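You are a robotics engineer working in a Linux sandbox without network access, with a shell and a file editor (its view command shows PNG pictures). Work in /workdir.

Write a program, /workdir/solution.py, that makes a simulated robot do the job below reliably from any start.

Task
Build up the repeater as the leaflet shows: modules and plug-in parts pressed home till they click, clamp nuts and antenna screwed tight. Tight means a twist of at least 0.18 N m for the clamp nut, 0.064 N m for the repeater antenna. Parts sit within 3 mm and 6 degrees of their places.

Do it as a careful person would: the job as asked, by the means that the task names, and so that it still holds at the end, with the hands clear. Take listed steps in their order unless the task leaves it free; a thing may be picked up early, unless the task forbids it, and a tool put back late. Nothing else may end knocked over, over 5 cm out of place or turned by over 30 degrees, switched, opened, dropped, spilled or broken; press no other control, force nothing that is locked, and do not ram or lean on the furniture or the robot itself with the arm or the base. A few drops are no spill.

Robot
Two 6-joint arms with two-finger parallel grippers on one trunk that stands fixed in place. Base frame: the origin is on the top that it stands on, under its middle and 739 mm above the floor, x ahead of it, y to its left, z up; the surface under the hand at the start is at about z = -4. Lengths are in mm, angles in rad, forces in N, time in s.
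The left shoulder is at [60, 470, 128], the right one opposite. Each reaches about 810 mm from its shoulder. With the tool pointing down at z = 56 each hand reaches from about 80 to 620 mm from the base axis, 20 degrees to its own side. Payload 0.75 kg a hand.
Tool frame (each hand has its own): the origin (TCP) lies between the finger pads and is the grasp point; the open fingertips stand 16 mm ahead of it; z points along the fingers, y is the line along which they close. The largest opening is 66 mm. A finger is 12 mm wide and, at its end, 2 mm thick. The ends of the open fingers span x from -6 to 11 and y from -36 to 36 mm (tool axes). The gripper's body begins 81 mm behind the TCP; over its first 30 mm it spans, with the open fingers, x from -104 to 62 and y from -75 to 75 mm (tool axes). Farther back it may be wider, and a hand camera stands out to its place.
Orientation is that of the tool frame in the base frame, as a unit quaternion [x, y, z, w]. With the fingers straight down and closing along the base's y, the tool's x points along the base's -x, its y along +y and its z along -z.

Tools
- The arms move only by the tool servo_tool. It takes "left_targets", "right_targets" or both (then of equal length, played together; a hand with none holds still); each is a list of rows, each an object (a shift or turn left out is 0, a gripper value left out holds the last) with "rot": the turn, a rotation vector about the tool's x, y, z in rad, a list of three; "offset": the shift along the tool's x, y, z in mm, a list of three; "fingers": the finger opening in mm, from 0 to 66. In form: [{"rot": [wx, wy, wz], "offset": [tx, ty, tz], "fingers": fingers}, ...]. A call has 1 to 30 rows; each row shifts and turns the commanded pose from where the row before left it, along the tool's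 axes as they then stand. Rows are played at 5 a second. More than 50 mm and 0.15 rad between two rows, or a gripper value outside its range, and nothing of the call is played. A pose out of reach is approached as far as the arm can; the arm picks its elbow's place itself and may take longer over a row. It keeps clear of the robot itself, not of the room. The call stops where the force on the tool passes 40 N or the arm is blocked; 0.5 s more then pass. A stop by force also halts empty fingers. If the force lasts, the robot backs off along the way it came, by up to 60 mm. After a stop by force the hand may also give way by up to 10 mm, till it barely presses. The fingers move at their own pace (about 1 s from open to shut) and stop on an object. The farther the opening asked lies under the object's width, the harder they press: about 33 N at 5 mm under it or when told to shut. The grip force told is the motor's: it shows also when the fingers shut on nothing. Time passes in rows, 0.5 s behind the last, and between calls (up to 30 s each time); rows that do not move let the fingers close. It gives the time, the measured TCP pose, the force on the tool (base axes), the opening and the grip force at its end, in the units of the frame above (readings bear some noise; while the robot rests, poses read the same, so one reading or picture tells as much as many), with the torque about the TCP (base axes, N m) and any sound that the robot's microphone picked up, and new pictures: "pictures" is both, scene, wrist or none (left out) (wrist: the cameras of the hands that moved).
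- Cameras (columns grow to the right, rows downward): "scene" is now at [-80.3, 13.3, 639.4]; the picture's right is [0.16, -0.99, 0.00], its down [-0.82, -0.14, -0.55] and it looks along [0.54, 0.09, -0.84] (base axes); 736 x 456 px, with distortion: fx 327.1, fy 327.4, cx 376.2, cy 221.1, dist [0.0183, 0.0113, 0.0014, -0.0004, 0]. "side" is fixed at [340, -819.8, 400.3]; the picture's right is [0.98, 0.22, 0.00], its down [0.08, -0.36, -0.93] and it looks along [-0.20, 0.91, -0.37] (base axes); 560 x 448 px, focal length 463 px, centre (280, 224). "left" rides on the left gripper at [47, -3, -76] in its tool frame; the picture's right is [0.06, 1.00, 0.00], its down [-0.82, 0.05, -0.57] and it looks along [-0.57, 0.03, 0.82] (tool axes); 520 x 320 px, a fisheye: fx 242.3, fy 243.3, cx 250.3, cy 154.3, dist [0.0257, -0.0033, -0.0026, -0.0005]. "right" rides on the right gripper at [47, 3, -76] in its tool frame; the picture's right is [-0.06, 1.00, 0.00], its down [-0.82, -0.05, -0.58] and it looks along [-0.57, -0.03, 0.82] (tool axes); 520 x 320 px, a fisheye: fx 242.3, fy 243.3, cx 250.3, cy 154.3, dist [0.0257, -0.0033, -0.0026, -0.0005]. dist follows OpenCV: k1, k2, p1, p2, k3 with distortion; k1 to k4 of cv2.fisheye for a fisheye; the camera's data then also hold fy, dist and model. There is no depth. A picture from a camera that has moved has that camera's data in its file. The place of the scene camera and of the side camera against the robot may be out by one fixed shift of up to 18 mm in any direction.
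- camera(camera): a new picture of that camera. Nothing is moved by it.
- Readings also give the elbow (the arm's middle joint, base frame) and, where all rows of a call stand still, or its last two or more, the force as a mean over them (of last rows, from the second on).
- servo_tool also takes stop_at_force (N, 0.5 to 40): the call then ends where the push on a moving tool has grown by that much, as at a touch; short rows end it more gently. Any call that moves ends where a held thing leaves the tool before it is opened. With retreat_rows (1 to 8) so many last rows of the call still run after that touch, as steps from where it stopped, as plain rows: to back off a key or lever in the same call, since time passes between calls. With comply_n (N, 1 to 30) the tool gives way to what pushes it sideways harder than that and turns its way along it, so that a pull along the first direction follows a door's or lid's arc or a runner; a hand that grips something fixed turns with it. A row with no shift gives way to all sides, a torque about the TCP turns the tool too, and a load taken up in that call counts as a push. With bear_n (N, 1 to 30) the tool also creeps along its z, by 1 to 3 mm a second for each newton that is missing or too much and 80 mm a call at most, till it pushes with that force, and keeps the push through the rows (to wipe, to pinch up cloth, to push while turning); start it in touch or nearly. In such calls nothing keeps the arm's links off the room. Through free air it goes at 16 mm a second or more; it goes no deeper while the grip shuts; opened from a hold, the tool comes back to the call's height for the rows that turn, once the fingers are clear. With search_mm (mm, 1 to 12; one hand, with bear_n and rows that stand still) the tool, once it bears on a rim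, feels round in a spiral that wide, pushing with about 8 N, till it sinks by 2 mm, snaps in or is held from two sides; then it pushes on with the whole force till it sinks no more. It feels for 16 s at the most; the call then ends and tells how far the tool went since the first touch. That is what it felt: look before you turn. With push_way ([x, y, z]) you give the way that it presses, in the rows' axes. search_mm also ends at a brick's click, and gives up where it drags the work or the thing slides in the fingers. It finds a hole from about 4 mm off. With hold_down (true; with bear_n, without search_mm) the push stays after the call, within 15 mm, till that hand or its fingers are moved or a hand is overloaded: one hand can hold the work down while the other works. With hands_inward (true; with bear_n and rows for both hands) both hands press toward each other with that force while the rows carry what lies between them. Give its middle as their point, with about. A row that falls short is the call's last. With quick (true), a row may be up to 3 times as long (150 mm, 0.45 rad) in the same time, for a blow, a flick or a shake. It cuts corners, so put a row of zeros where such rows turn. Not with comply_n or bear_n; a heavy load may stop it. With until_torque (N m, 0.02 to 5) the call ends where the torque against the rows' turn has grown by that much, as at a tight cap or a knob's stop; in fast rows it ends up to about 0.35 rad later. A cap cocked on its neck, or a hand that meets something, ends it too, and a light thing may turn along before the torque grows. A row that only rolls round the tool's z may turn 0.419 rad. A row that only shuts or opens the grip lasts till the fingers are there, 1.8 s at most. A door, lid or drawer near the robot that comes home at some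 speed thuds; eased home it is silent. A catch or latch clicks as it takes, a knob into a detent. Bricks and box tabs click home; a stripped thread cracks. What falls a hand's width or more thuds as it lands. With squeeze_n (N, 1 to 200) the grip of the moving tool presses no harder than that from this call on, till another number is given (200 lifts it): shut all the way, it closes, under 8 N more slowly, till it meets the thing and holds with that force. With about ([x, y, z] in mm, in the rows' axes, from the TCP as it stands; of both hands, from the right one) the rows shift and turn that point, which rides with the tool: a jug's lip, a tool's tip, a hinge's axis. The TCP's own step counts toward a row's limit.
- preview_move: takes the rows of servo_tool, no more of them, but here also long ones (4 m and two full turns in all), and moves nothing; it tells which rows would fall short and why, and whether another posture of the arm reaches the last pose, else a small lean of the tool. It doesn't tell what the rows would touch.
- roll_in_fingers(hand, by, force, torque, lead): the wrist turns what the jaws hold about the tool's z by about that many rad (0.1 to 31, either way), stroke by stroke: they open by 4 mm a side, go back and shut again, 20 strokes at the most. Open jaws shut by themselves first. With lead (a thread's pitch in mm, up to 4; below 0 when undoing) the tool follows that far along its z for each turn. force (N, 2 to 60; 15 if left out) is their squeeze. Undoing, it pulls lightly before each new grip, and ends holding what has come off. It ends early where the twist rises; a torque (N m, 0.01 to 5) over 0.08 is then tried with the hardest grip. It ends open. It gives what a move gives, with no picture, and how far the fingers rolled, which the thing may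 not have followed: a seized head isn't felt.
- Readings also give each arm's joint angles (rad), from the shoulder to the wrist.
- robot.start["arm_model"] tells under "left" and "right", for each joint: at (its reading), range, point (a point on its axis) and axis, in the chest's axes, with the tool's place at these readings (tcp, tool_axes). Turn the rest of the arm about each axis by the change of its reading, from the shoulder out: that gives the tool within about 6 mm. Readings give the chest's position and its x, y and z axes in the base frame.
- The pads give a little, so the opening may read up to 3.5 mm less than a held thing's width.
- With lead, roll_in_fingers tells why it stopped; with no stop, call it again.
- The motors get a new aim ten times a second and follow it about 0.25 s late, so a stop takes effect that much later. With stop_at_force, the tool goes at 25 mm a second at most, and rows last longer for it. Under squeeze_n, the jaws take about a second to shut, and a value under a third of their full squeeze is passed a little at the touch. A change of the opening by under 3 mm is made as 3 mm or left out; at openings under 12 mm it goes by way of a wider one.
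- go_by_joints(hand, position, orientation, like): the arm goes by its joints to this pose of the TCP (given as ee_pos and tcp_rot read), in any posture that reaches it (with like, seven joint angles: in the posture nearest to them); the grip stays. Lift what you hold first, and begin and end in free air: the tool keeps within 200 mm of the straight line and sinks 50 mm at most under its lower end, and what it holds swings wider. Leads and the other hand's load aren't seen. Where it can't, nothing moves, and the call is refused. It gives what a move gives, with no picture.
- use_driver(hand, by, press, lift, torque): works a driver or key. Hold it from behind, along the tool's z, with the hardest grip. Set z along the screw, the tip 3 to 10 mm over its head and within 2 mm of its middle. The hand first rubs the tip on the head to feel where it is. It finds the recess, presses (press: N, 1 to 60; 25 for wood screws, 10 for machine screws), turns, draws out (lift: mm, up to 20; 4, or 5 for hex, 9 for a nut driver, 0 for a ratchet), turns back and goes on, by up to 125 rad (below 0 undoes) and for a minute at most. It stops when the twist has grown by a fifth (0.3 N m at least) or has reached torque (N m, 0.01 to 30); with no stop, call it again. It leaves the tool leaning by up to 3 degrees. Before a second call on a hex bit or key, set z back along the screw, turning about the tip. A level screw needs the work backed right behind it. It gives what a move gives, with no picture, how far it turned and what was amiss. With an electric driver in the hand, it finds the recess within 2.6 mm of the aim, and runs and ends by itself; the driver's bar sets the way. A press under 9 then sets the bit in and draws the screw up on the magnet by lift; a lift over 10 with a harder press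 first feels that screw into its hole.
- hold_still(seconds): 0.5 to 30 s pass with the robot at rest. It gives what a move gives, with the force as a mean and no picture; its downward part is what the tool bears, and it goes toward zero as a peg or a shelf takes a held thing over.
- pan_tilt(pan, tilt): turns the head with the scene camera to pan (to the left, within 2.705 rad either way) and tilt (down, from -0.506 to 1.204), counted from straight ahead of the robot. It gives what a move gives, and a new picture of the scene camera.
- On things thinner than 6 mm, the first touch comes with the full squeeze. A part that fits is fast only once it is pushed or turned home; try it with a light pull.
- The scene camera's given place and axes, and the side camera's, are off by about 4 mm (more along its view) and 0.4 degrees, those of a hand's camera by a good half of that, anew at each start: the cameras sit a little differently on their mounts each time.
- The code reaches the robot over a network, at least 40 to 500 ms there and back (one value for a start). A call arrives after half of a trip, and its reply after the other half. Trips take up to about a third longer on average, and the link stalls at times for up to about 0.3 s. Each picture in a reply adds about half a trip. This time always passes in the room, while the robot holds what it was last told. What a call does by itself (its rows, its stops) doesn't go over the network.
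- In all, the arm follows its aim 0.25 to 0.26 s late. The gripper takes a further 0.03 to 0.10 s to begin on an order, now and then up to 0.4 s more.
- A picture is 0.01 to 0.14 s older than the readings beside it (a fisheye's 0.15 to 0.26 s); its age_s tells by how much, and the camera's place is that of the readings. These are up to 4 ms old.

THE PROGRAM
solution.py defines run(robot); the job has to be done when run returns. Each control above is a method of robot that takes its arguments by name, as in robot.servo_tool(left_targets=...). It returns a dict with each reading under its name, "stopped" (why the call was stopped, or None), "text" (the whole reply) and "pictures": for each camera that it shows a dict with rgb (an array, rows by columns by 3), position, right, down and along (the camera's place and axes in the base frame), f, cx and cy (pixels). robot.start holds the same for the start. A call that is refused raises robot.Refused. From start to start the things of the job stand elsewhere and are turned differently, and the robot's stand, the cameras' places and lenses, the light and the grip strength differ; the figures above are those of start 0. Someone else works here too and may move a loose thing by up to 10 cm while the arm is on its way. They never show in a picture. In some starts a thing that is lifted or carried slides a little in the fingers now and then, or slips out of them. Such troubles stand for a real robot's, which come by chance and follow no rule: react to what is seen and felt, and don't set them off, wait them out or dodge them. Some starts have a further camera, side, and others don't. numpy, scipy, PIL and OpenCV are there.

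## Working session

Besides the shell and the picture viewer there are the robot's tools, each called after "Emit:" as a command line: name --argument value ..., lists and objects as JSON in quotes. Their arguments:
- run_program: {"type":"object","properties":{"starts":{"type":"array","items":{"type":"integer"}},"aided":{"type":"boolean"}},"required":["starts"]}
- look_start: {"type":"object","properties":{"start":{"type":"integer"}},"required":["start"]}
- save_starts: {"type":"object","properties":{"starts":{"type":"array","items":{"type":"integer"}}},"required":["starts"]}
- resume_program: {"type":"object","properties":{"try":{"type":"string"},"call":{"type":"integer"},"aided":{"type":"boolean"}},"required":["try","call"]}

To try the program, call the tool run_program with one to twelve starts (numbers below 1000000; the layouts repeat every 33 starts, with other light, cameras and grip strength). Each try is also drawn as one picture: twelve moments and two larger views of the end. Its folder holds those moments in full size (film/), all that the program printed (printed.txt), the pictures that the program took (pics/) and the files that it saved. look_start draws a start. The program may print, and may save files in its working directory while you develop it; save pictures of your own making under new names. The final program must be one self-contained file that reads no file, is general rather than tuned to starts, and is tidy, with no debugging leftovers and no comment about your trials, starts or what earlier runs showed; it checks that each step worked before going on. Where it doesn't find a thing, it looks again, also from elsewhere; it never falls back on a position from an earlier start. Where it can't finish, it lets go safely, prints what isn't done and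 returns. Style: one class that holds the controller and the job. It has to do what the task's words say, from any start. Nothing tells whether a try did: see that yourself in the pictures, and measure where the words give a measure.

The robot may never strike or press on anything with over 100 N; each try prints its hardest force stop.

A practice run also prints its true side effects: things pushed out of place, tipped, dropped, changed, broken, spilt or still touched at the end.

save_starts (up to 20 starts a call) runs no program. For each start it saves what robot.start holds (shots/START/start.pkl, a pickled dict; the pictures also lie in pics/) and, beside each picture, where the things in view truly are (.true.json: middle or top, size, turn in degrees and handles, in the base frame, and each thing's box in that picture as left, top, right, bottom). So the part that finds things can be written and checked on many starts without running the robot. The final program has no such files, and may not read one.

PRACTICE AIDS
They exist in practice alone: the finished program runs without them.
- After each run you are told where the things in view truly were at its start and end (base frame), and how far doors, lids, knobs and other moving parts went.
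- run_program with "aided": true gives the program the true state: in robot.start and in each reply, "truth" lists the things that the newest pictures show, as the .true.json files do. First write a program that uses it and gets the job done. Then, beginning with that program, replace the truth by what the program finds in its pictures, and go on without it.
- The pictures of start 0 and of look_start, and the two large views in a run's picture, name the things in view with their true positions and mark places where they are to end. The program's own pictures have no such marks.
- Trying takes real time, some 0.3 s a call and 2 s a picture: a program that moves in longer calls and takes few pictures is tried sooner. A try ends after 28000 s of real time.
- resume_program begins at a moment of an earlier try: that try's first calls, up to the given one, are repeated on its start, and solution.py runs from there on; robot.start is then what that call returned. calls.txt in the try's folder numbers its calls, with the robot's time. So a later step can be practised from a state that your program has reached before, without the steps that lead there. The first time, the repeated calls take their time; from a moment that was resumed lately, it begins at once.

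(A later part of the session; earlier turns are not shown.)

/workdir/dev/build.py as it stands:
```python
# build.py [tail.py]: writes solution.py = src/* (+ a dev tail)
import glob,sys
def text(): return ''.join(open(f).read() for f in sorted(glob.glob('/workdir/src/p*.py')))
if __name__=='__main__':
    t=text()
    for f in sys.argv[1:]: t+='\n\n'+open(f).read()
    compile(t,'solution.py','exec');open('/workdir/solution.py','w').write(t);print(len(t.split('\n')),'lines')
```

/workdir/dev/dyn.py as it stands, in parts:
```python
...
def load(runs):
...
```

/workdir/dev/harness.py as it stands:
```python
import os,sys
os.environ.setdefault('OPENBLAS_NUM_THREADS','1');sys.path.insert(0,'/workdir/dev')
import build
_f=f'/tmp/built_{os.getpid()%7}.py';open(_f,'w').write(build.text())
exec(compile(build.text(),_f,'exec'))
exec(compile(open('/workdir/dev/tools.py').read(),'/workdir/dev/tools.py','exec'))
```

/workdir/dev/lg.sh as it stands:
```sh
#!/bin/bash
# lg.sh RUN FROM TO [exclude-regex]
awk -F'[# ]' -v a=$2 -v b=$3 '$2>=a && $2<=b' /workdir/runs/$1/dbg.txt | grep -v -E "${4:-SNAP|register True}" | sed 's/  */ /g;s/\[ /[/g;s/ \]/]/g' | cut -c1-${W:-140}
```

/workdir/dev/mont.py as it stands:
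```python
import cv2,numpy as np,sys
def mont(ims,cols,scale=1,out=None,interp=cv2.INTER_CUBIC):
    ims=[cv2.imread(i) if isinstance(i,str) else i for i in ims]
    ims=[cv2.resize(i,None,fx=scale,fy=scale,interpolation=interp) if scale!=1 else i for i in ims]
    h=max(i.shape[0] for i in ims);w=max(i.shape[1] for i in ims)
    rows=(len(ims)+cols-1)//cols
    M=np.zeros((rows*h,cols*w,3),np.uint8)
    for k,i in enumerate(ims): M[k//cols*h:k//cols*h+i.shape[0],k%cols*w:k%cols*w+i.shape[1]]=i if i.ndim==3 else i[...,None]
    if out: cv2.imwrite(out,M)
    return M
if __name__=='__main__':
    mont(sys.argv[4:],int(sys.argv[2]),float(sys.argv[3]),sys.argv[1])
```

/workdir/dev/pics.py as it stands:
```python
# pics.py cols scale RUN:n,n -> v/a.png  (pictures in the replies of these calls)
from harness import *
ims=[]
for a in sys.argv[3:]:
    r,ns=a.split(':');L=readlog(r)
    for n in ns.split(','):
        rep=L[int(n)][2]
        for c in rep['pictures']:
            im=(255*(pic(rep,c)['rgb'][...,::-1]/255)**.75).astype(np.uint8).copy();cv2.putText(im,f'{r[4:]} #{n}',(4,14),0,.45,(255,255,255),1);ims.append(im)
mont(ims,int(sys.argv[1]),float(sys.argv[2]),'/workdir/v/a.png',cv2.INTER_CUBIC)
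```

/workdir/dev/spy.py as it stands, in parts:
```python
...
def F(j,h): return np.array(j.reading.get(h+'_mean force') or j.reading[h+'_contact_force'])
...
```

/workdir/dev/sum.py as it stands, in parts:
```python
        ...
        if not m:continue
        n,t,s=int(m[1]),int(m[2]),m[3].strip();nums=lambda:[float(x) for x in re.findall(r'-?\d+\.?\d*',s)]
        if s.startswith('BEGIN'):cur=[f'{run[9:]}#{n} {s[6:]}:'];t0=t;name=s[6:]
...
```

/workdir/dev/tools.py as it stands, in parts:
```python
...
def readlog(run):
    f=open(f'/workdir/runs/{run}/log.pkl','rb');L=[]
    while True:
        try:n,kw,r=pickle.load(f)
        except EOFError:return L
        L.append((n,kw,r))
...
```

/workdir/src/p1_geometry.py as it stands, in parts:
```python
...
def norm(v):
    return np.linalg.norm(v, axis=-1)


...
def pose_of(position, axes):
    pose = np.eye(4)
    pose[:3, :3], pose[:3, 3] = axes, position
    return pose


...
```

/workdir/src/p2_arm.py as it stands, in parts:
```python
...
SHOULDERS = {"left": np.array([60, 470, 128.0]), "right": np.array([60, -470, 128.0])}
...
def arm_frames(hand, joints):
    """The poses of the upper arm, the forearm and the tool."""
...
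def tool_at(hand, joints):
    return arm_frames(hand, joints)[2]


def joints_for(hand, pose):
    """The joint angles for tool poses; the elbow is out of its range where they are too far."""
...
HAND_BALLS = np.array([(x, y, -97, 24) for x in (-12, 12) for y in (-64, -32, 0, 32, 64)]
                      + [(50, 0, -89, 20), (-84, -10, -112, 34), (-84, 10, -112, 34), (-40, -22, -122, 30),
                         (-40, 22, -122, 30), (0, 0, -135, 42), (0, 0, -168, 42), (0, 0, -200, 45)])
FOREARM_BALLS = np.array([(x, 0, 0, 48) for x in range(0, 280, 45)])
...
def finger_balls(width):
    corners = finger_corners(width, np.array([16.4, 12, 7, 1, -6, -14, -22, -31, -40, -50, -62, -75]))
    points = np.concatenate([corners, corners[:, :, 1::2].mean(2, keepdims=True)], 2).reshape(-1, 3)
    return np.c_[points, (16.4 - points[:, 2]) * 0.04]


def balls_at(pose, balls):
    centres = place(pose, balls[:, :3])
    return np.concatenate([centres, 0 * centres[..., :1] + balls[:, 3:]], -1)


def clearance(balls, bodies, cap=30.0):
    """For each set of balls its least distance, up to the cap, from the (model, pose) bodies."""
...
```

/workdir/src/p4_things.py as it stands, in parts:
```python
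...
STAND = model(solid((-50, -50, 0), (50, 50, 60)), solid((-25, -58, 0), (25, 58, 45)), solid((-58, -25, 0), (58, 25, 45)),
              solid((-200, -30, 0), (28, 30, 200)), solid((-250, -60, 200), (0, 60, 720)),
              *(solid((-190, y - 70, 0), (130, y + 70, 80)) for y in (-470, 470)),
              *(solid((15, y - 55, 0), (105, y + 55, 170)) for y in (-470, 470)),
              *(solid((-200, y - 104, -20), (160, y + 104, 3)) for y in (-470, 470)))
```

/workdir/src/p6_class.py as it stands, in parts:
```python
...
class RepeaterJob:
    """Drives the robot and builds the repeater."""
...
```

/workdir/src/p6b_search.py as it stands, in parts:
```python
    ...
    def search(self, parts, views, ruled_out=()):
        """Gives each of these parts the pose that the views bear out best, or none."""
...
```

View /workdir/v/a.png

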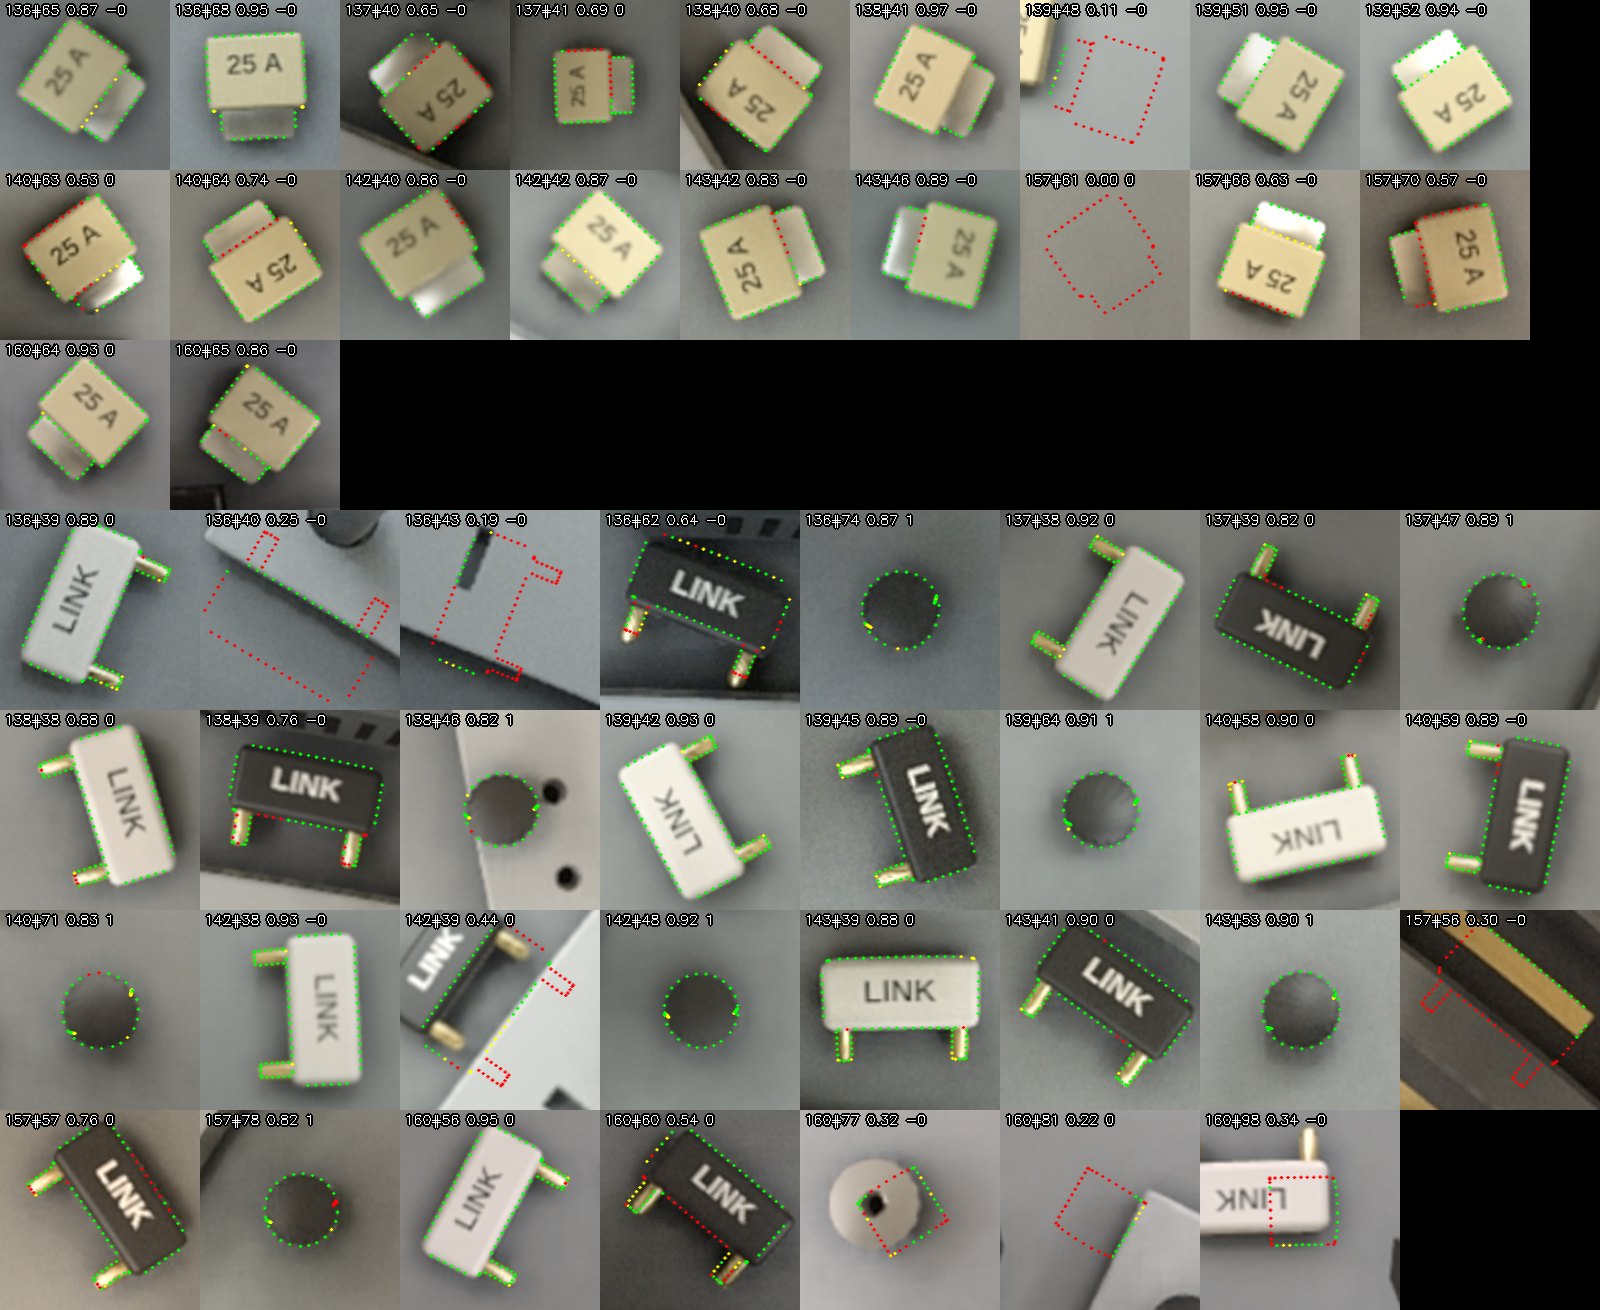

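```bash
cd /workdir && ls runs/017_start108/ov | awk -F_ '$1>=640' | tr '\n' ' '; python dev/pics.py 3 1 017_start108:645,684,703,731,760,766 && cp v/a.png v/b.png; cat dev/crop.py; python dev/crop.py 018_start160:319,-392,9; python dev/mont.py v/a.png 1 1 v/b.png v/a.png
```

```text
0641_grip.jpg 0642_grip.jpg 0645_grip.jpg 0648_check_seat.jpg 0656_rec.jpg 0658_pick.jpg 0662_grip.jpg 0664_grip.jpg 0673_pick.jpg 0677_grip.jpg 0678_grip.jpg 0679_grip.jpg 0682_grip.jpg 0685_check_seat.jpg 0695_rec.jpg 0696_pick.jpg 0700_grip.jpg 0702_grip.jpg 0703_grip.jpg 0706_grip.jpg 0711_grip.jpg 0714_check_seat.jpg 0722_rec.jpg 0723_pick.jpg 0727_grip.jpg 0729_grip.jpg 0730_grip.jpg 0733_grip.jpg 0738_grip.jpg 0743_grip.jpg 0746_check_seat.jpg 0755_rec.jpg 0756_pick.jpg 0760_grip.jpg 0761_grip.jpg 0762_grip.jpg 0765_grip.jpg 0769_check_seat.jpg 0832_check_seat.jpg # crop.py RUN:x,y,z[,k] ... : the k-th search's views around a bench point
from harness import *
ims=[]
for a in sys.argv[1:]:
    run,p=a.split(':');p=list(map(float,p.split(',')));t,n,k=[e for e in readspy(run) if e[0]=='search'][int(p[3]) if len(p)>3 else 0]
    j=RepeaterJob(Record(start=None));j.state=k['state'];P=place(j.bench(),at(*p[:3]));V=[fat(d) for d in k['views']]
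    V=sorted([v for v in V if lookup(v.clear,pixels_of(v,P))],key=lambda v:norm(v.pose[:3,3]-P))[:5]
    for v in (V+V[-1:]*5)[:5]:ims.append(cv2.resize(cv2.getRectSubPix(np.uint8(v.rgb[...,::-1]),(60,60),tuple(pixels_of(v,P))),None,fx=3,fy=3,interpolation=cv2.INTER_CUBIC))
mont(ims,10 if len(ims)>10 else 5,1,'/workdir/v/a.png')
```

```bash
cd /workdir && python dev/crop.py 018_start160:480,-10,9 018_start157:75,-280,6 018_start142:440,0,6; python - <<'EOF'
import cv2,numpy as np
a=cv2.imread('v/a.png');a=cv2.resize(a,None,fx=.85,fy=.85);cv2.imwrite('v/c.png',a)
import os;os.system('python dev/pics.py 3 1 017_start108:648,685,714,746,769,832')
b=cv2.imread('v/a.png');w=max(a.shape[1],b.shape[1]);p=lambda i:np.pad(i,((0,0),(0,w-i.shape[1]),(0,0)));cv2.imwrite('v/a.png',np.vstack([p(b),p(a)]))
EOF
```

```text
(no output)
```

View /workdir/v/a.png

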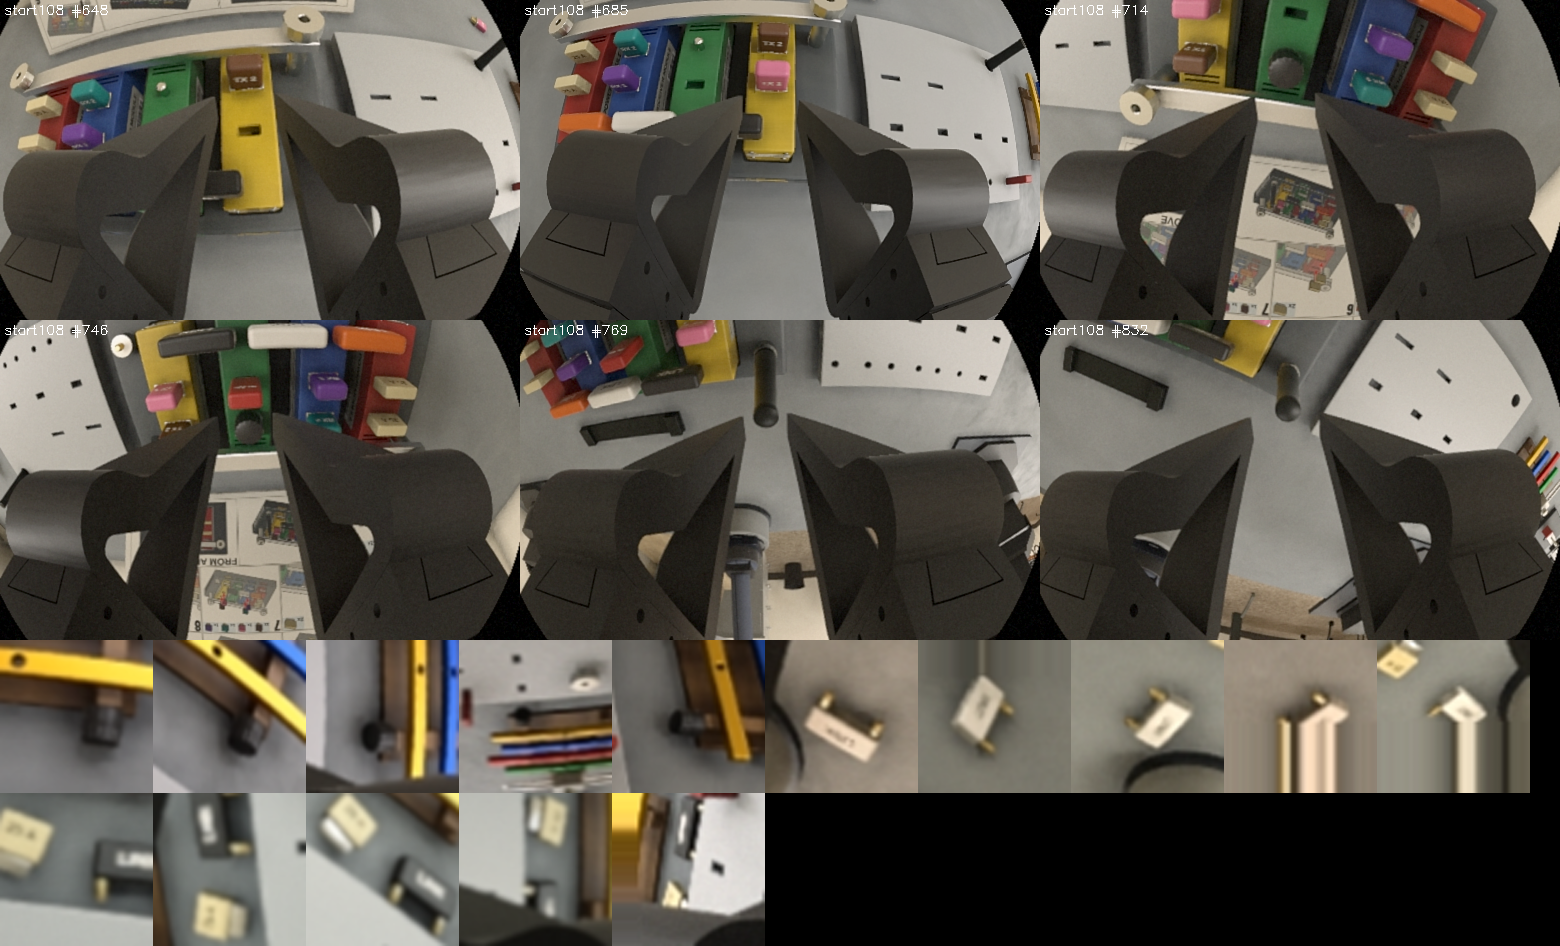

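```bash
cd /workdir
cat > dev/t18.py <<'EOF'
from harness import *
import glob,re,collections
D=[e for f in glob.glob('/workdir/runs/018*/prev.pkl') for e in pickle.load(open(f,'rb'))]
C=collections.Counter(re.sub(r'-?\d+\.?\d*','N',t)[:260] for _,_,t in D)
for t,n in C.most_common(8):print(n,t)
print([t for _,_,t in D if 'body' in t][:2])
EOF
cd dev && python t18.py
```

```text
681 every row is in reach
15 left hand would fall short: row N (row N: the arm would meet the robot's body; short by N mm and N rad; no clear posture reaches the last pose from here; it does with the tool turned by [N, N, N] rad about the base axes)
7 right hand would fall short: row N, N (row N: the arm would meet the robot's body; short by N mm and N rad; no clear posture reaches the last pose from here)
6 right hand would fall short: row N (row N: the arm would meet the robot's body; short by N mm and N rad; no clear posture reaches the last pose from here; it does with the tool turned by [N, N, N] rad about the base axes)
4 left hand would fall short: row N, N (row N: the arm would meet the robot's body; short by N mm and N rad; no clear posture reaches the last pose from here)
2 left hand would fall short: row N (row N: the arm would meet the robot's body; short by N mm and N rad; no clear posture reaches the last pose from here)
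2 left hand would fall short: row N (row N: joint N at its end (N is at the shoulder); short by N mm and N rad; no clear posture reaches the last pose from here; it does with the tool turned by [N, N, N] rad about the base axes)
2 right hand would fall short: row N (row N: joint N at its end (N is at the shoulder); short by N mm and N rad; no clear posture reaches the last pose from here; it does with the tool turned by [N, N, N] rad about the base axes)
["left hand would fall short: row 12 (row 12: the arm would meet the robot's body; short by 16.0 mm and 0.087 rad; no clear posture reaches the last pose from here)", "right hand would fall short: row 11, 12 (row 11: the arm would meet the robot's body; short by 11.0 mm and 0.07 rad; no clear posture reaches the last pose from here)"]
```

```bash
cd /workdir/dev && cat > t18.py <<'EOF'
from harness import *
import glob,re,collections
D=[e for f in glob.glob('/workdir/runs/018*/prev.pkl') for e in pickle.load(open(f,'rb'))]
j=RepeaterJob(Record(start=None));R=[]
def room(hand,q,shape):
    _,fore,tool=arm_frames(hand,q)
    return [float(clearance(b,[(shape,np.eye(4))],99.)) for b in (balls_at(tool,HAND_BALLS),balls_at(tool,finger_balls(66)),balls_at(fore,FOREARM_BALLS))]
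for hand,path,t in D:
    m=re.search(r'\(row (\d+).*short by ([\d.]+) mm',t)
    if m:
        q=path[int(m[1])-1];T=tool_at(hand,q);p=T[:3,3]-SHOULDERS[hand]*(1,1,0)
        print(hand[0],'body' if 'body' in t else t[42:60],m[2],p.round(),T[:3,2].round(1),np.round(room(hand,q,STAND)),q.round(1))
    else:R.append(room(hand,path[-1],STAND))
R=np.array(R);print([(np.sum((R.min(1)>a)&(R.min(1)<=a+10))) for a in range(0,90,10)])
EOF
python t18.py
```

```text
l body 16.0 [ 42. 104.  25.] [-0.1 -0.7 -0.7] [57. 10. 99.] [ 1.3  0.1  2.5 -0.1  1.4 -0.1]
l : joint 5 at its e 6.0 [ 152. -275.  120.] [-0.6  0.7 -0.5] [99. 99. 99.] [-1.   0.6  1.4 -0.1  2.2  3. ]
r body 11.0 [147. -24.  80.] [ 0.  0. -1.] [12. 31. 95.] [-0.2 -0.6  2.6  0.   1.1 -2.1]
r body 6.0 [124.  61.  74.] [-0.6 -0.  -0.8] [64. 38. 99.] [ 0.3 -0.1  2.4  0.1  1.5 -2.8]
l body 13.0 [-19. 145.  42.] [-0.4 -0.4 -0.8] [42. 25. 99.] [ 1.3 -0.1  2.5  0.3  1.2 -2.6]
l body 20.0 [ -36. -193.   60.] [-0.7 -0.5 -0.5] [ 2. 29.  3.] [-0.7 -0.2  2.9 -1.2  1.2  2.7]
l body 4.0 [-20. 140.  60.] [ 0.3 -0.4 -0.9] [66. 38. 99.] [ 1.9 -0.1  2.5 -0.1  1.4 -0.2]
l body 4.0 [107. -70.  25.] [-0.2  0.2 -1. ] [25.  6. 67.] [-0.6 -0.3  2.7  0.   1.   0.1]
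r body 21.0 [-29. 224.  25.] [ 0.2  0.4 -0.9] [ 0. 77. 40.] [ 2.  -0.3  2.8 -0.8  0.5 -1.7]
l body 63.0 [-101. -310.   91.] [ 0.2  0.3 -0.9] [-11.  52.  20.] [-1.9  0.2  1.8  0.1  1.5  0.1]
r 2: joint 5 at its  30.0 [109. 306. 220.] [-0.2 -0.6 -0.7] [99. 99. 99.] [ 1.2  0.4  1.3 -0.   2.2 -0.1]
l body 16.0 [-13. 158.  25.] [-0.2 -0.1 -1. ] [32. 23. 80.] [ 1.4 -0.3  2.6  0.2  0.9 -2.4]
l body 30.0 [ 92. -88.  25.] [-0.8  0.2 -0.6] [63.  6. 99.] [-0.5  0.3  2.4 -0.2  1.5  3. ]
l body 10.0 [241.  22.  25.] [ 0.4 -0.1 -0.9] [19. 99. 68.] [ 0.3 -0.3  2.7 -0.6  0.4 -2.1]
r body 14.0 [135. -55.  74.] [-0.5 -0.4 -0.8] [69. 31. 99.] [ 0.1 -0.1  2.5 -0.4  1.4 -0.3]
l : joint 5 at its e 44.0 [  33. -363.  120.] [-0.4  0.8 -0.5] [14. 34. 83.] [-1.4  0.7  1.2 -0.3  2.2  2.9]
l body 11.0 [115. 120.  60.] [-0.1  0.2 -1. ] [ 7. 17. 78.] [ 0.6 -0.5  2.6  0.2  1.  -1.7]
l body 20.0 [126. -33.  72.] [-0.6  0.5 -0.6] [84. 20. 99.] [-0.5  0.1  2.3  0.2  1.6 -2.8]
l body 27.0 [-34. 150.  45.] [ 0.2 -0.1 -1. ] [23. 28. 85.] [ 2.  -0.3  2.6 -0.2  1.1  2.4]
l body 21.0 [119. -75.  25.] [ 0. -0. -1.] [ 7.  9. 43.] [-0.6 -0.5  2.8  0.   0.8 -0.5]
l body 17.0 [128.  85.  25.] [-0.5  0.4 -0.8] [50.  7. 99.] [ 0.1  0.   2.5  0.4  1.2 -2.8]
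r body 27.0 [142. -78.  25.] [-0.2 -0.3 -0.9] [28. 11. 83.] [-0.1 -0.2  2.7 -0.4  1.  -0.8]
r body 22.0 [ 47. 194.  60.] [ 0.8  0.3 -0.5] [14. 42. 43.] [ 2.3 -0.1  2.7 -1.   1.2 -0.5]
l body 6.0 [  51. -138.   25.] [ 0.5  0.5 -0.7] [43.  7. 99.] [-1.8  0.1  2.5  0.4  1.2 -2.8]
l body 24.0 [128.  29.  60.] [-0.3  0.3 -0.9] [32. 18. 96.] [-0.1 -0.4  2.6  0.2  1.2  0.5]
l body 19.0 [172.  43.  25.] [ 0.2  0.3 -1. ] [18. 29. 50.] [-0.1 -0.4  2.8  0.4  0.7 -1.4]
l body 7.0 [128. -15.  44.] [-0.2 -0.1 -1. ] [36. 28. 88.] [-0.  -0.4  2.6 -0.1  1.1 -0.2]
r body 22.0 [ -27. -154.   45.] [ 0.3  0.1 -1. ] [17. 30. 81.] [-2.  -0.3  2.6  0.2  1.1 -2.3]
r body 13.0 [-23. 134.  60.] [ 0.5 -0.6 -0.7] [67. 33. 99.] [ 2.   0.1  2.4 -0.2  1.5  3. ]
r 2: joint 5 at its  8.0 [272.  74. 220.] [-0.5 -0.7 -0.5] [99. 99. 99.] [ 0.5  0.3  1.6 -0.5  2.2 -0.6]
r body 18.0 [   5. -173.   25.] [-0.5 -0.2 -0.8] [ 2. 25. 43.] [-0.9 -0.2  2.7 -0.7  1.   2.4]
l body 38.0 [-80. 148.  25.] [ 0.  0. -1.] [16. 20. 57.] [ 2.1 -0.4  2.7 -0.1  0.8 -1.9]
l body 22.0 [120. -65.  25.] [-0.1 -0.  -1. ] [12. 11. 51.] [-0.5 -0.5  2.8 -0.   0.9 -0.5]
l body 23.0 [ -20. -244.   25.] [ 0.2 -0.6 -0.8] [10. 83. 20.] [-2.  -0.3  2.8  1.5  0.5  1. ]
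r body 7.0 [  30. -120.   75.] [-0.   0.5 -0.9] [46. 31. 99.] [-1.4 -0.2  2.5  0.   1.4  0.1]
r body 23.0 [137. 103.  25.] [-0.3  0.7 -0.6] [13.  5. 84.] [-0.2  0.1  2.7  0.8  1.2 -2.8]
l body 22.0 [130. 189.  25.] [ 0.5  0.3 -0.8] [10. 48. 27.] [ 1.3 -0.3  2.8 -1.2  0.5 -1.3]
r body 10.0 [ 20. 129.  73.] [-0.4 -0.7 -0.7] [78. 27. 99.] [ 1.2  0.   2.4  0.1  1.6 -2.8]
r body 26.0 [110.  77.  42.] [-0.5 -0.  -0.9] [19. 22. 99.] [ 0.4 -0.2  2.5  0.2  1.2 -2.7]
[np.int64(28), np.int64(43), np.int64(34), np.int64(63), np.int64(48), np.int64(69), np.int64(44), np.int64(50), np.int64(37)]
```

```bash
cd /workdir/dev && W=250 ./lg.sh 017_start100 132 142 | cut -c1-250; cat > t19.py <<'EOF'
from harness import *
L=readlog('017_start100')
for n in (136,137,138,139,140):
    r=L[n][2];T=pose_of(r['left_ee_pos'],Rotation.from_quat(r['left_tcp_rot']).as_matrix());q=joints_for('left',T);_,fore,tool=arm_frames('left',q)
    print(n,T[:3,3],T[:3,2].round(1),q.round(2),[float(clearance(b,[(STAND,np.eye(4))],99.).round()) for b in (balls_at(tool,HAND_BALLS),balls_at(tool,finger_balls(66)),balls_at(fore,FOREARM_BALLS))])
EOF
python t19.py; grep -c "out of reach" ../runs/01[78]*/dbg.txt | grep -v ":0"
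```

```text
#132 414 DONE control module
#132 414 BEGIN transmitter module
#133 420 inspect transmitter module left 0.99 False [-286. -85. 16.] [-1. 0. -0.]
#134 425 inspect transmitter module left 0.88 False [-286. -86. 16.] [1. -0. -0.]
#135 428 servo_tool: None | left hand out of reach, approached as far as the arm can: row 10 (row 10: the arm would meet the robot's body; short by 3.0 mm and 0.07 rad)
#136 430 servo_tool: None | left hand out of reach, approached as far as the arm can: row 1 (row 1: the arm would meet the robot's body; short by 1.0 mm and 0.07 rad)
#136 430 inspect transmitter module left 0.98 False [-285. -87. 16.] [-1. -0. -0.]
#137 436 inspect transmitter module left 0.63 True [-285. -85. 15.] [1. -0. -0.]
#137 436 PLAN transmitter module left w60 c5.4 g0.0 -40>50 [-360. 60. 60.]
#139 450 pick 0.97/111 [0.7 0.6 0.1 -0.3 -0. -0.4]
#141 452 servo_tool: None | left hand out of reach, approached as far as the arm can: row 1 (row 1: the arm would meet the robot's body; short by 6.0 mm and 0.017 rad)
#142 455 fingers 0 -> 0.0 off [4.2 -25.8 31.1] moved [-0.2 0.5 -0.4]
#142 455 MISHAP the fingers did not close on it
136 [181.5 477.  101.6] [-0.3 -0.3 -0.9] [ 0.38 -0.39  2.48 -0.2   1.5   0.54] [43.0, 39.0, 99.0]
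137 [257.  510.3  85. ] [-0.4 -0.8 -0.5] [ 0.61  0.23  2.15 -0.41  1.71  2.91] [99.0, 89.0, 99.0]
138 [321.4 433.4 153.1] [-0.3  0.4 -0.9] [-0.33 -0.01  1.92  0.25  1.65  0.02] [99.0, 99.0, 99.0]
139 [217.7 452.7  75. ] [-0.2  0.6 -0.8] [-0.62 -0.11  2.44  0.4   1.43 -2.56] [50.0, 45.0, 99.0]
140 [213.9 456.4  67.2] [-0.2  0.6 -0.7] [-0.63 -0.1   2.47  0.42  1.4  -2.58] [44.0, 40.0, 99.0]
../runs/017_start100/dbg.txt:9
```

```bash
cd /workdir/dev && cat > t18.py <<'EOF'
from harness import *
import glob,re,collections
D=[e for f in glob.glob('/workdir/runs/018*/prev.pkl') for e in pickle.load(open(f,'rb'))]
X=[]
def feat(hand,q):
    _,fore,tool=arm_frames(hand,q);o=[]
    for b in (balls_at(tool,HAND_BALLS),balls_at(tool,finger_balls(66)),balls_at(tool,np.array([[0,0,-10,0.]])),balls_at(fore,FOREARM_BALLS)):
        d=b[:,:3]-SHOULDERS[hand];d[:,2]=np.maximum(d[:,2],0);o.append((norm(d)-b[:,3]).min())
    return o
for hand,path,t in D:
    m=re.search(r'\(row (\d+).*short by ([\d.]+) mm',t)
    if m and 'body' in t:X.append([float(m[2])]+feat(hand,path[int(m[1])-1]))
    elif not m:X.append([0]+feat(hand,path[-1]))
L=readlog('017_start100')
for n in (136,140):
    r=L[n][2];T=pose_of(r['left_ee_pos'],Rotation.from_quat(r['left_tcp_rot']).as_matrix());X.append([.5]+feat('left',joints_for('left',T)))
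X=np.array(X);F=X[X[:,0]>0];print(F[np.argsort(F[:,3])].round().astype(int).tolist())
S=X[X[:,0]==0];print(S[np.argsort(S[:,3])][:40,1:4].round().astype(int).tolist())
EOF
python t18.py
```

```text
[[16, 121, 90, 119, 188], [0, 111, 110, 125, 183], [7, 113, 108, 128, 184], [4, 84, 109, 130, 144], [7, 84, 104, 131, 148], [24, 86, 83, 134, 157], [30, 131, 100, 134, 203], [22, 80, 90, 137, 121], [20, 157, 101, 138, 212], [26, 98, 105, 138, 174], [10, 147, 105, 138, 207], [21, 77, 95, 140, 115], [13, 140, 111, 143, 207], [6, 138, 111, 144, 202], [4, 127, 116, 146, 189], [11, 76, 86, 149, 153], [14, 120, 105, 149, 186], [13, 106, 104, 149, 174], [6, 113, 106, 150, 176], [27, 95, 103, 156, 159], [17, 115, 111, 156, 177], [0, 113, 110, 157, 185], [22, 86, 101, 158, 155], [16, 91, 104, 160, 149], [27, 82, 105, 162, 145], [11, 78, 105, 165, 149], [38, 79, 104, 168, 136], [23, 81, 108, 169, 146], [18, 73, 103, 171, 126], [19, 81, 103, 175, 112], [20, 63, 99, 190, 83], [22, 79, 112, 195, 124], [21, 90, 147, 222, 118], [22, 82, 147, 224, 99], [10, 96, 172, 238, 133], [23, 94, 159, 239, 99], [63, 295, 309, 329, 258]]
[[88, 89, 98], [114, 84, 108], [140, 68, 109], [63, 89, 111], [112, 69, 112], [141, 74, 112], [76, 100, 127], [102, 82, 128], [84, 82, 129], [87, 80, 131], [171, 109, 133], [130, 111, 133], [86, 84, 134], [77, 76, 135], [108, 97, 140], [177, 99, 140], [166, 97, 141], [93, 92, 142], [172, 99, 143], [180, 101, 143], [110, 126, 144], [201, 112, 145], [150, 106, 145], [207, 123, 145], [167, 102, 147], [108, 100, 147], [203, 116, 148], [115, 110, 149], [139, 109, 149], [134, 138, 150], [100, 108, 152], [156, 117, 152], [66, 93, 152], [120, 131, 154], [175, 130, 155], [114, 133, 155], [92, 98, 155], [104, 136, 158], [144, 131, 158], [135, 146, 159]]
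```

```bash
cd /workdir/dev && grep -l poses.pkl *.py; for f in $(grep -l poses.pkl *.py); do echo "== $f"; cat $f | cut -c1-220; done; cat fake.py
```

```text
kin1.py
kin2.py
== kin1.py
from geo1 import *
DB=pickle.load(open('/tmp/db.pkl','rb'));p,X,sh=pickle.load(open('/tmp/ba.pkl','rb'));i=0;R={}
for s,(sc,sx,C0,T0,V) in DB.items():
    print(s,'scene',X[i]*[1,1,1,57,57,57]);i+=1
    for h,e,v,x,_ in V:
        C=nudged(v.pose,X[i]);a=len(PC);C0=T0@shift(p[-3],p[-2])@turn('z',p[-1])
        r=fit(lambda x:[sight_of(v,chassis(p[:a].copy()),C0,nudged(C,x)),sight_of(v,tray(p[a:-3].copy()),T0,nudged(C,x),[(chassis(PC),C0)])],[9,9,9,.1,.1,.1],0)
        R.setdefault((s,h),[]).append(({k:e[k] for k in e if k!='pictures'},v.pose,C,r.cov));i+=1
pickle.dump(R,open('/tmp/poses.pkl','wb'))
for k in list(R)[:2]:
    for e,P,C,cov in R[k][:14]:
        T=kin.rT(e,k[1]);M=inverse(T)@P
        print(k,kin.rq(e,k[1]),step_of(inverse(T)@C@inverse(M))*[1,1,1,57.3,57.3,57.3],np.sqrt(np.diag(cov))*[1,1,1,57,57,57])
== kin2.py
from core import *
import kin
from scipy.optimize import least_squares
R=pickle.load(open('poses.pkl','rb'))
def grav(h,q):
    T,P,A=kin.fk(h,q,True)
    # masses kg at points
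    M=[(0.79,P[1]+(P[2]-P[1])*.68,1),(0.32,P[2]+(P[3]-P[2])*.35,2),(.41,P[2]+(P[3]-P[2])*.84,3),(.115,P[3]+A[5]*47,4),(.75,T[:3,3]+T[:3,:3]@[-8,0,-100],5)]
    return np.array([sum(m*9.81*np.cross(c-P[j],[0,0,-1e-3])@A[j] for m,c,l in M if l>=j) for j in range(6)])
D={}
for k in R:
    D[k]=[]
    for e,P,C,cov in R[k]:
        T=kin.rT(e,k[1]);q=kin.rq(e,k[1]);q=kin.ik(k[1],T)
        cov=cov*.25+np.diag([.1,.1,.1,.0003,.0003,.0003])**2
        D[k].append((q,inverse(T)@P,C,np.linalg.cholesky(np.linalg.inv(cov)).T,grav(k[1],q),kin.ik(k[1],e['cmd'][k[1]])))
def solve(s,spec,verbose=True):
    names=[('w',[3,3,5,.003,.003,.01]),('sc',[.02])]+[((h,n),v) for h in kin.SH for n,v in spec.items()]
    sp=np.concatenate([v for n,v in names]);idx=dict(zip([n for n,v in names],np.split(np.arange(len(sp)),np.cumsum([len(v) for n,v in names])[:-1])))
    def res(y,raw=False):
        x=y*sp;out=[];g=lambda n:x[idx[n]] if n in idx else np.zeros(6)
        W=shift(300,0,0)@motion(g('w'))@shift(-300,0,0)
        for h in kin.SH:
            B=shift(*kin.SH[h])@motion(g((h,'base')))@shift(*-kin.SH[h]);Mo=g((h,'mount'))
            for q,M,C,L,tau,qc in D[s,h]:
                qq=q+g((h,'off'))+g((h,'flex'))*tau+g((h,'gain'))*(q-[0,0,1.5,0,1.5,0])+g((h,'lash'))*np.tanh(tau/.02)+g((h,'sin'))*np.sin(q)+g((h,'cos'))*np.cos(q)+g((h,'cmd'))*(qc-q)
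                T=kin.fk(h,qq)@shift(*g((h,'len'))[:3])
                Cm=B@T@nudged(M,Mo);Ct=W@C;Ct[:3,3]=(Ct[:3,3]-[300,-250,0])*(1+x[idx['sc']])+[300,-250,0]
                d=difference(Cm,Ct)
                out.append(np.r_[L@d,(place(Cm,[0,40,250])-place(Ct,[0,40,250]))] if raw else L@d)
        return np.array(out) if raw else np.r_[np.concatenate(out),y]
    y=np.zeros(len(sp))
    for it in range(3):
        r=res(y);J=np.stack([(res(y+1e-4*a)-r)*1e4 for a in np.eye(len(y))],1);y=y-np.linalg.lstsq(J,r,rcond=None)[0]
    sd=np.sqrt(np.diag(np.linalg.inv(J.T@J)))*sp
    r=res(y,True);print(s,list(spec),'chi',np.sqrt((r[:,:6]**2).mean()).round(2),'pt rms',r[:,6:].std(0))
    if verbose:
        for n in idx:
            k=np.where(sp[idx[n]]<.5,1000,1);print('   ',n,(y*sp)[idx[n]]*k,sd[idx[n]]*k)
    return r
if __name__=='__main__':
    off=[.03]*6;mount=[2,2,2,.005,.005,.005];base=[3,3,3,.01,.01,.01]
    for s in (8,12,19):
        solve(s,dict(off=off,mount=mount),0)
        solve(s,dict(off=off,mount=mount,flex=[.01]*6),1)
        solve(s,dict(off=off,mount=mount,flex=[.01]*6,base=base),0)
        solve(s,dict(off=off,mount=mount,flex=[.01]*6,gain=[.01]*6),0)
        solve(s,dict(off=off,mount=mount,flex=[.01]*6,lash=[.01]*6),0)
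        solve(s,dict(off=off,mount=mount,flex=[.01]*6,cmd=[.4]*6),0)
# dry run of solution.py against a kinematic stand-in, to catch plain errors
import sys,os;sys.path[:0]=['/workdir/dev','/workdir'];os.makedirs('/tmp/fake',exist_ok=True);os.chdir('/tmp/fake')
from harness import *
class Fake:
    class Refused(Exception):pass
    def __init__(s,n):
        s.start=pickle.load(open(f'/workdir/shots/{n}/start.pkl','rb'));s.start['truth']=truth(n);s.r=dict(s.start,text='')
        s.T={h:pose_of(s.r[h+'_ee_pos'],Rotation.from_quat(s.r[h+'_tcp_rot']).as_matrix()) for h in HANDS}
    def out(s,dt):
        for h in HANDS:
            T=tool_at(h,joints_for(h,s.T[h])+sag_of(h,joints_for(h,s.T[h]),0));s.r[h+'_ee_pos']=T[:3,3].tolist();s.r[h+'_tcp_rot']=Rotation.from_matrix(T[:3,:3]).as_quat().tolist()
        s.r['time_s']+=dt;return dict(s.r)
    def servo_tool(s,**k):
        for h in HANDS:
            for r in k.get(h+'_targets',[]): s.T[h]=s.T[h]@motion(np.r_[r.get('offset',[0]*3),r.get('rot',[0]*3)]);s.r['time_s']+=.2
        return s.out(.7)
    def go_by_joints(s,hand,position,orientation,like):
        s.T[hand]=pose_of(position,Rotation.from_quat(orientation).as_matrix());return s.out(1)
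    def __getattr__(s,n):return lambda **k:s.out(1)
import solution
t=time.time();solution.run(Fake(int(sys.argv[1])));print('cpu',time.time()-t)
```

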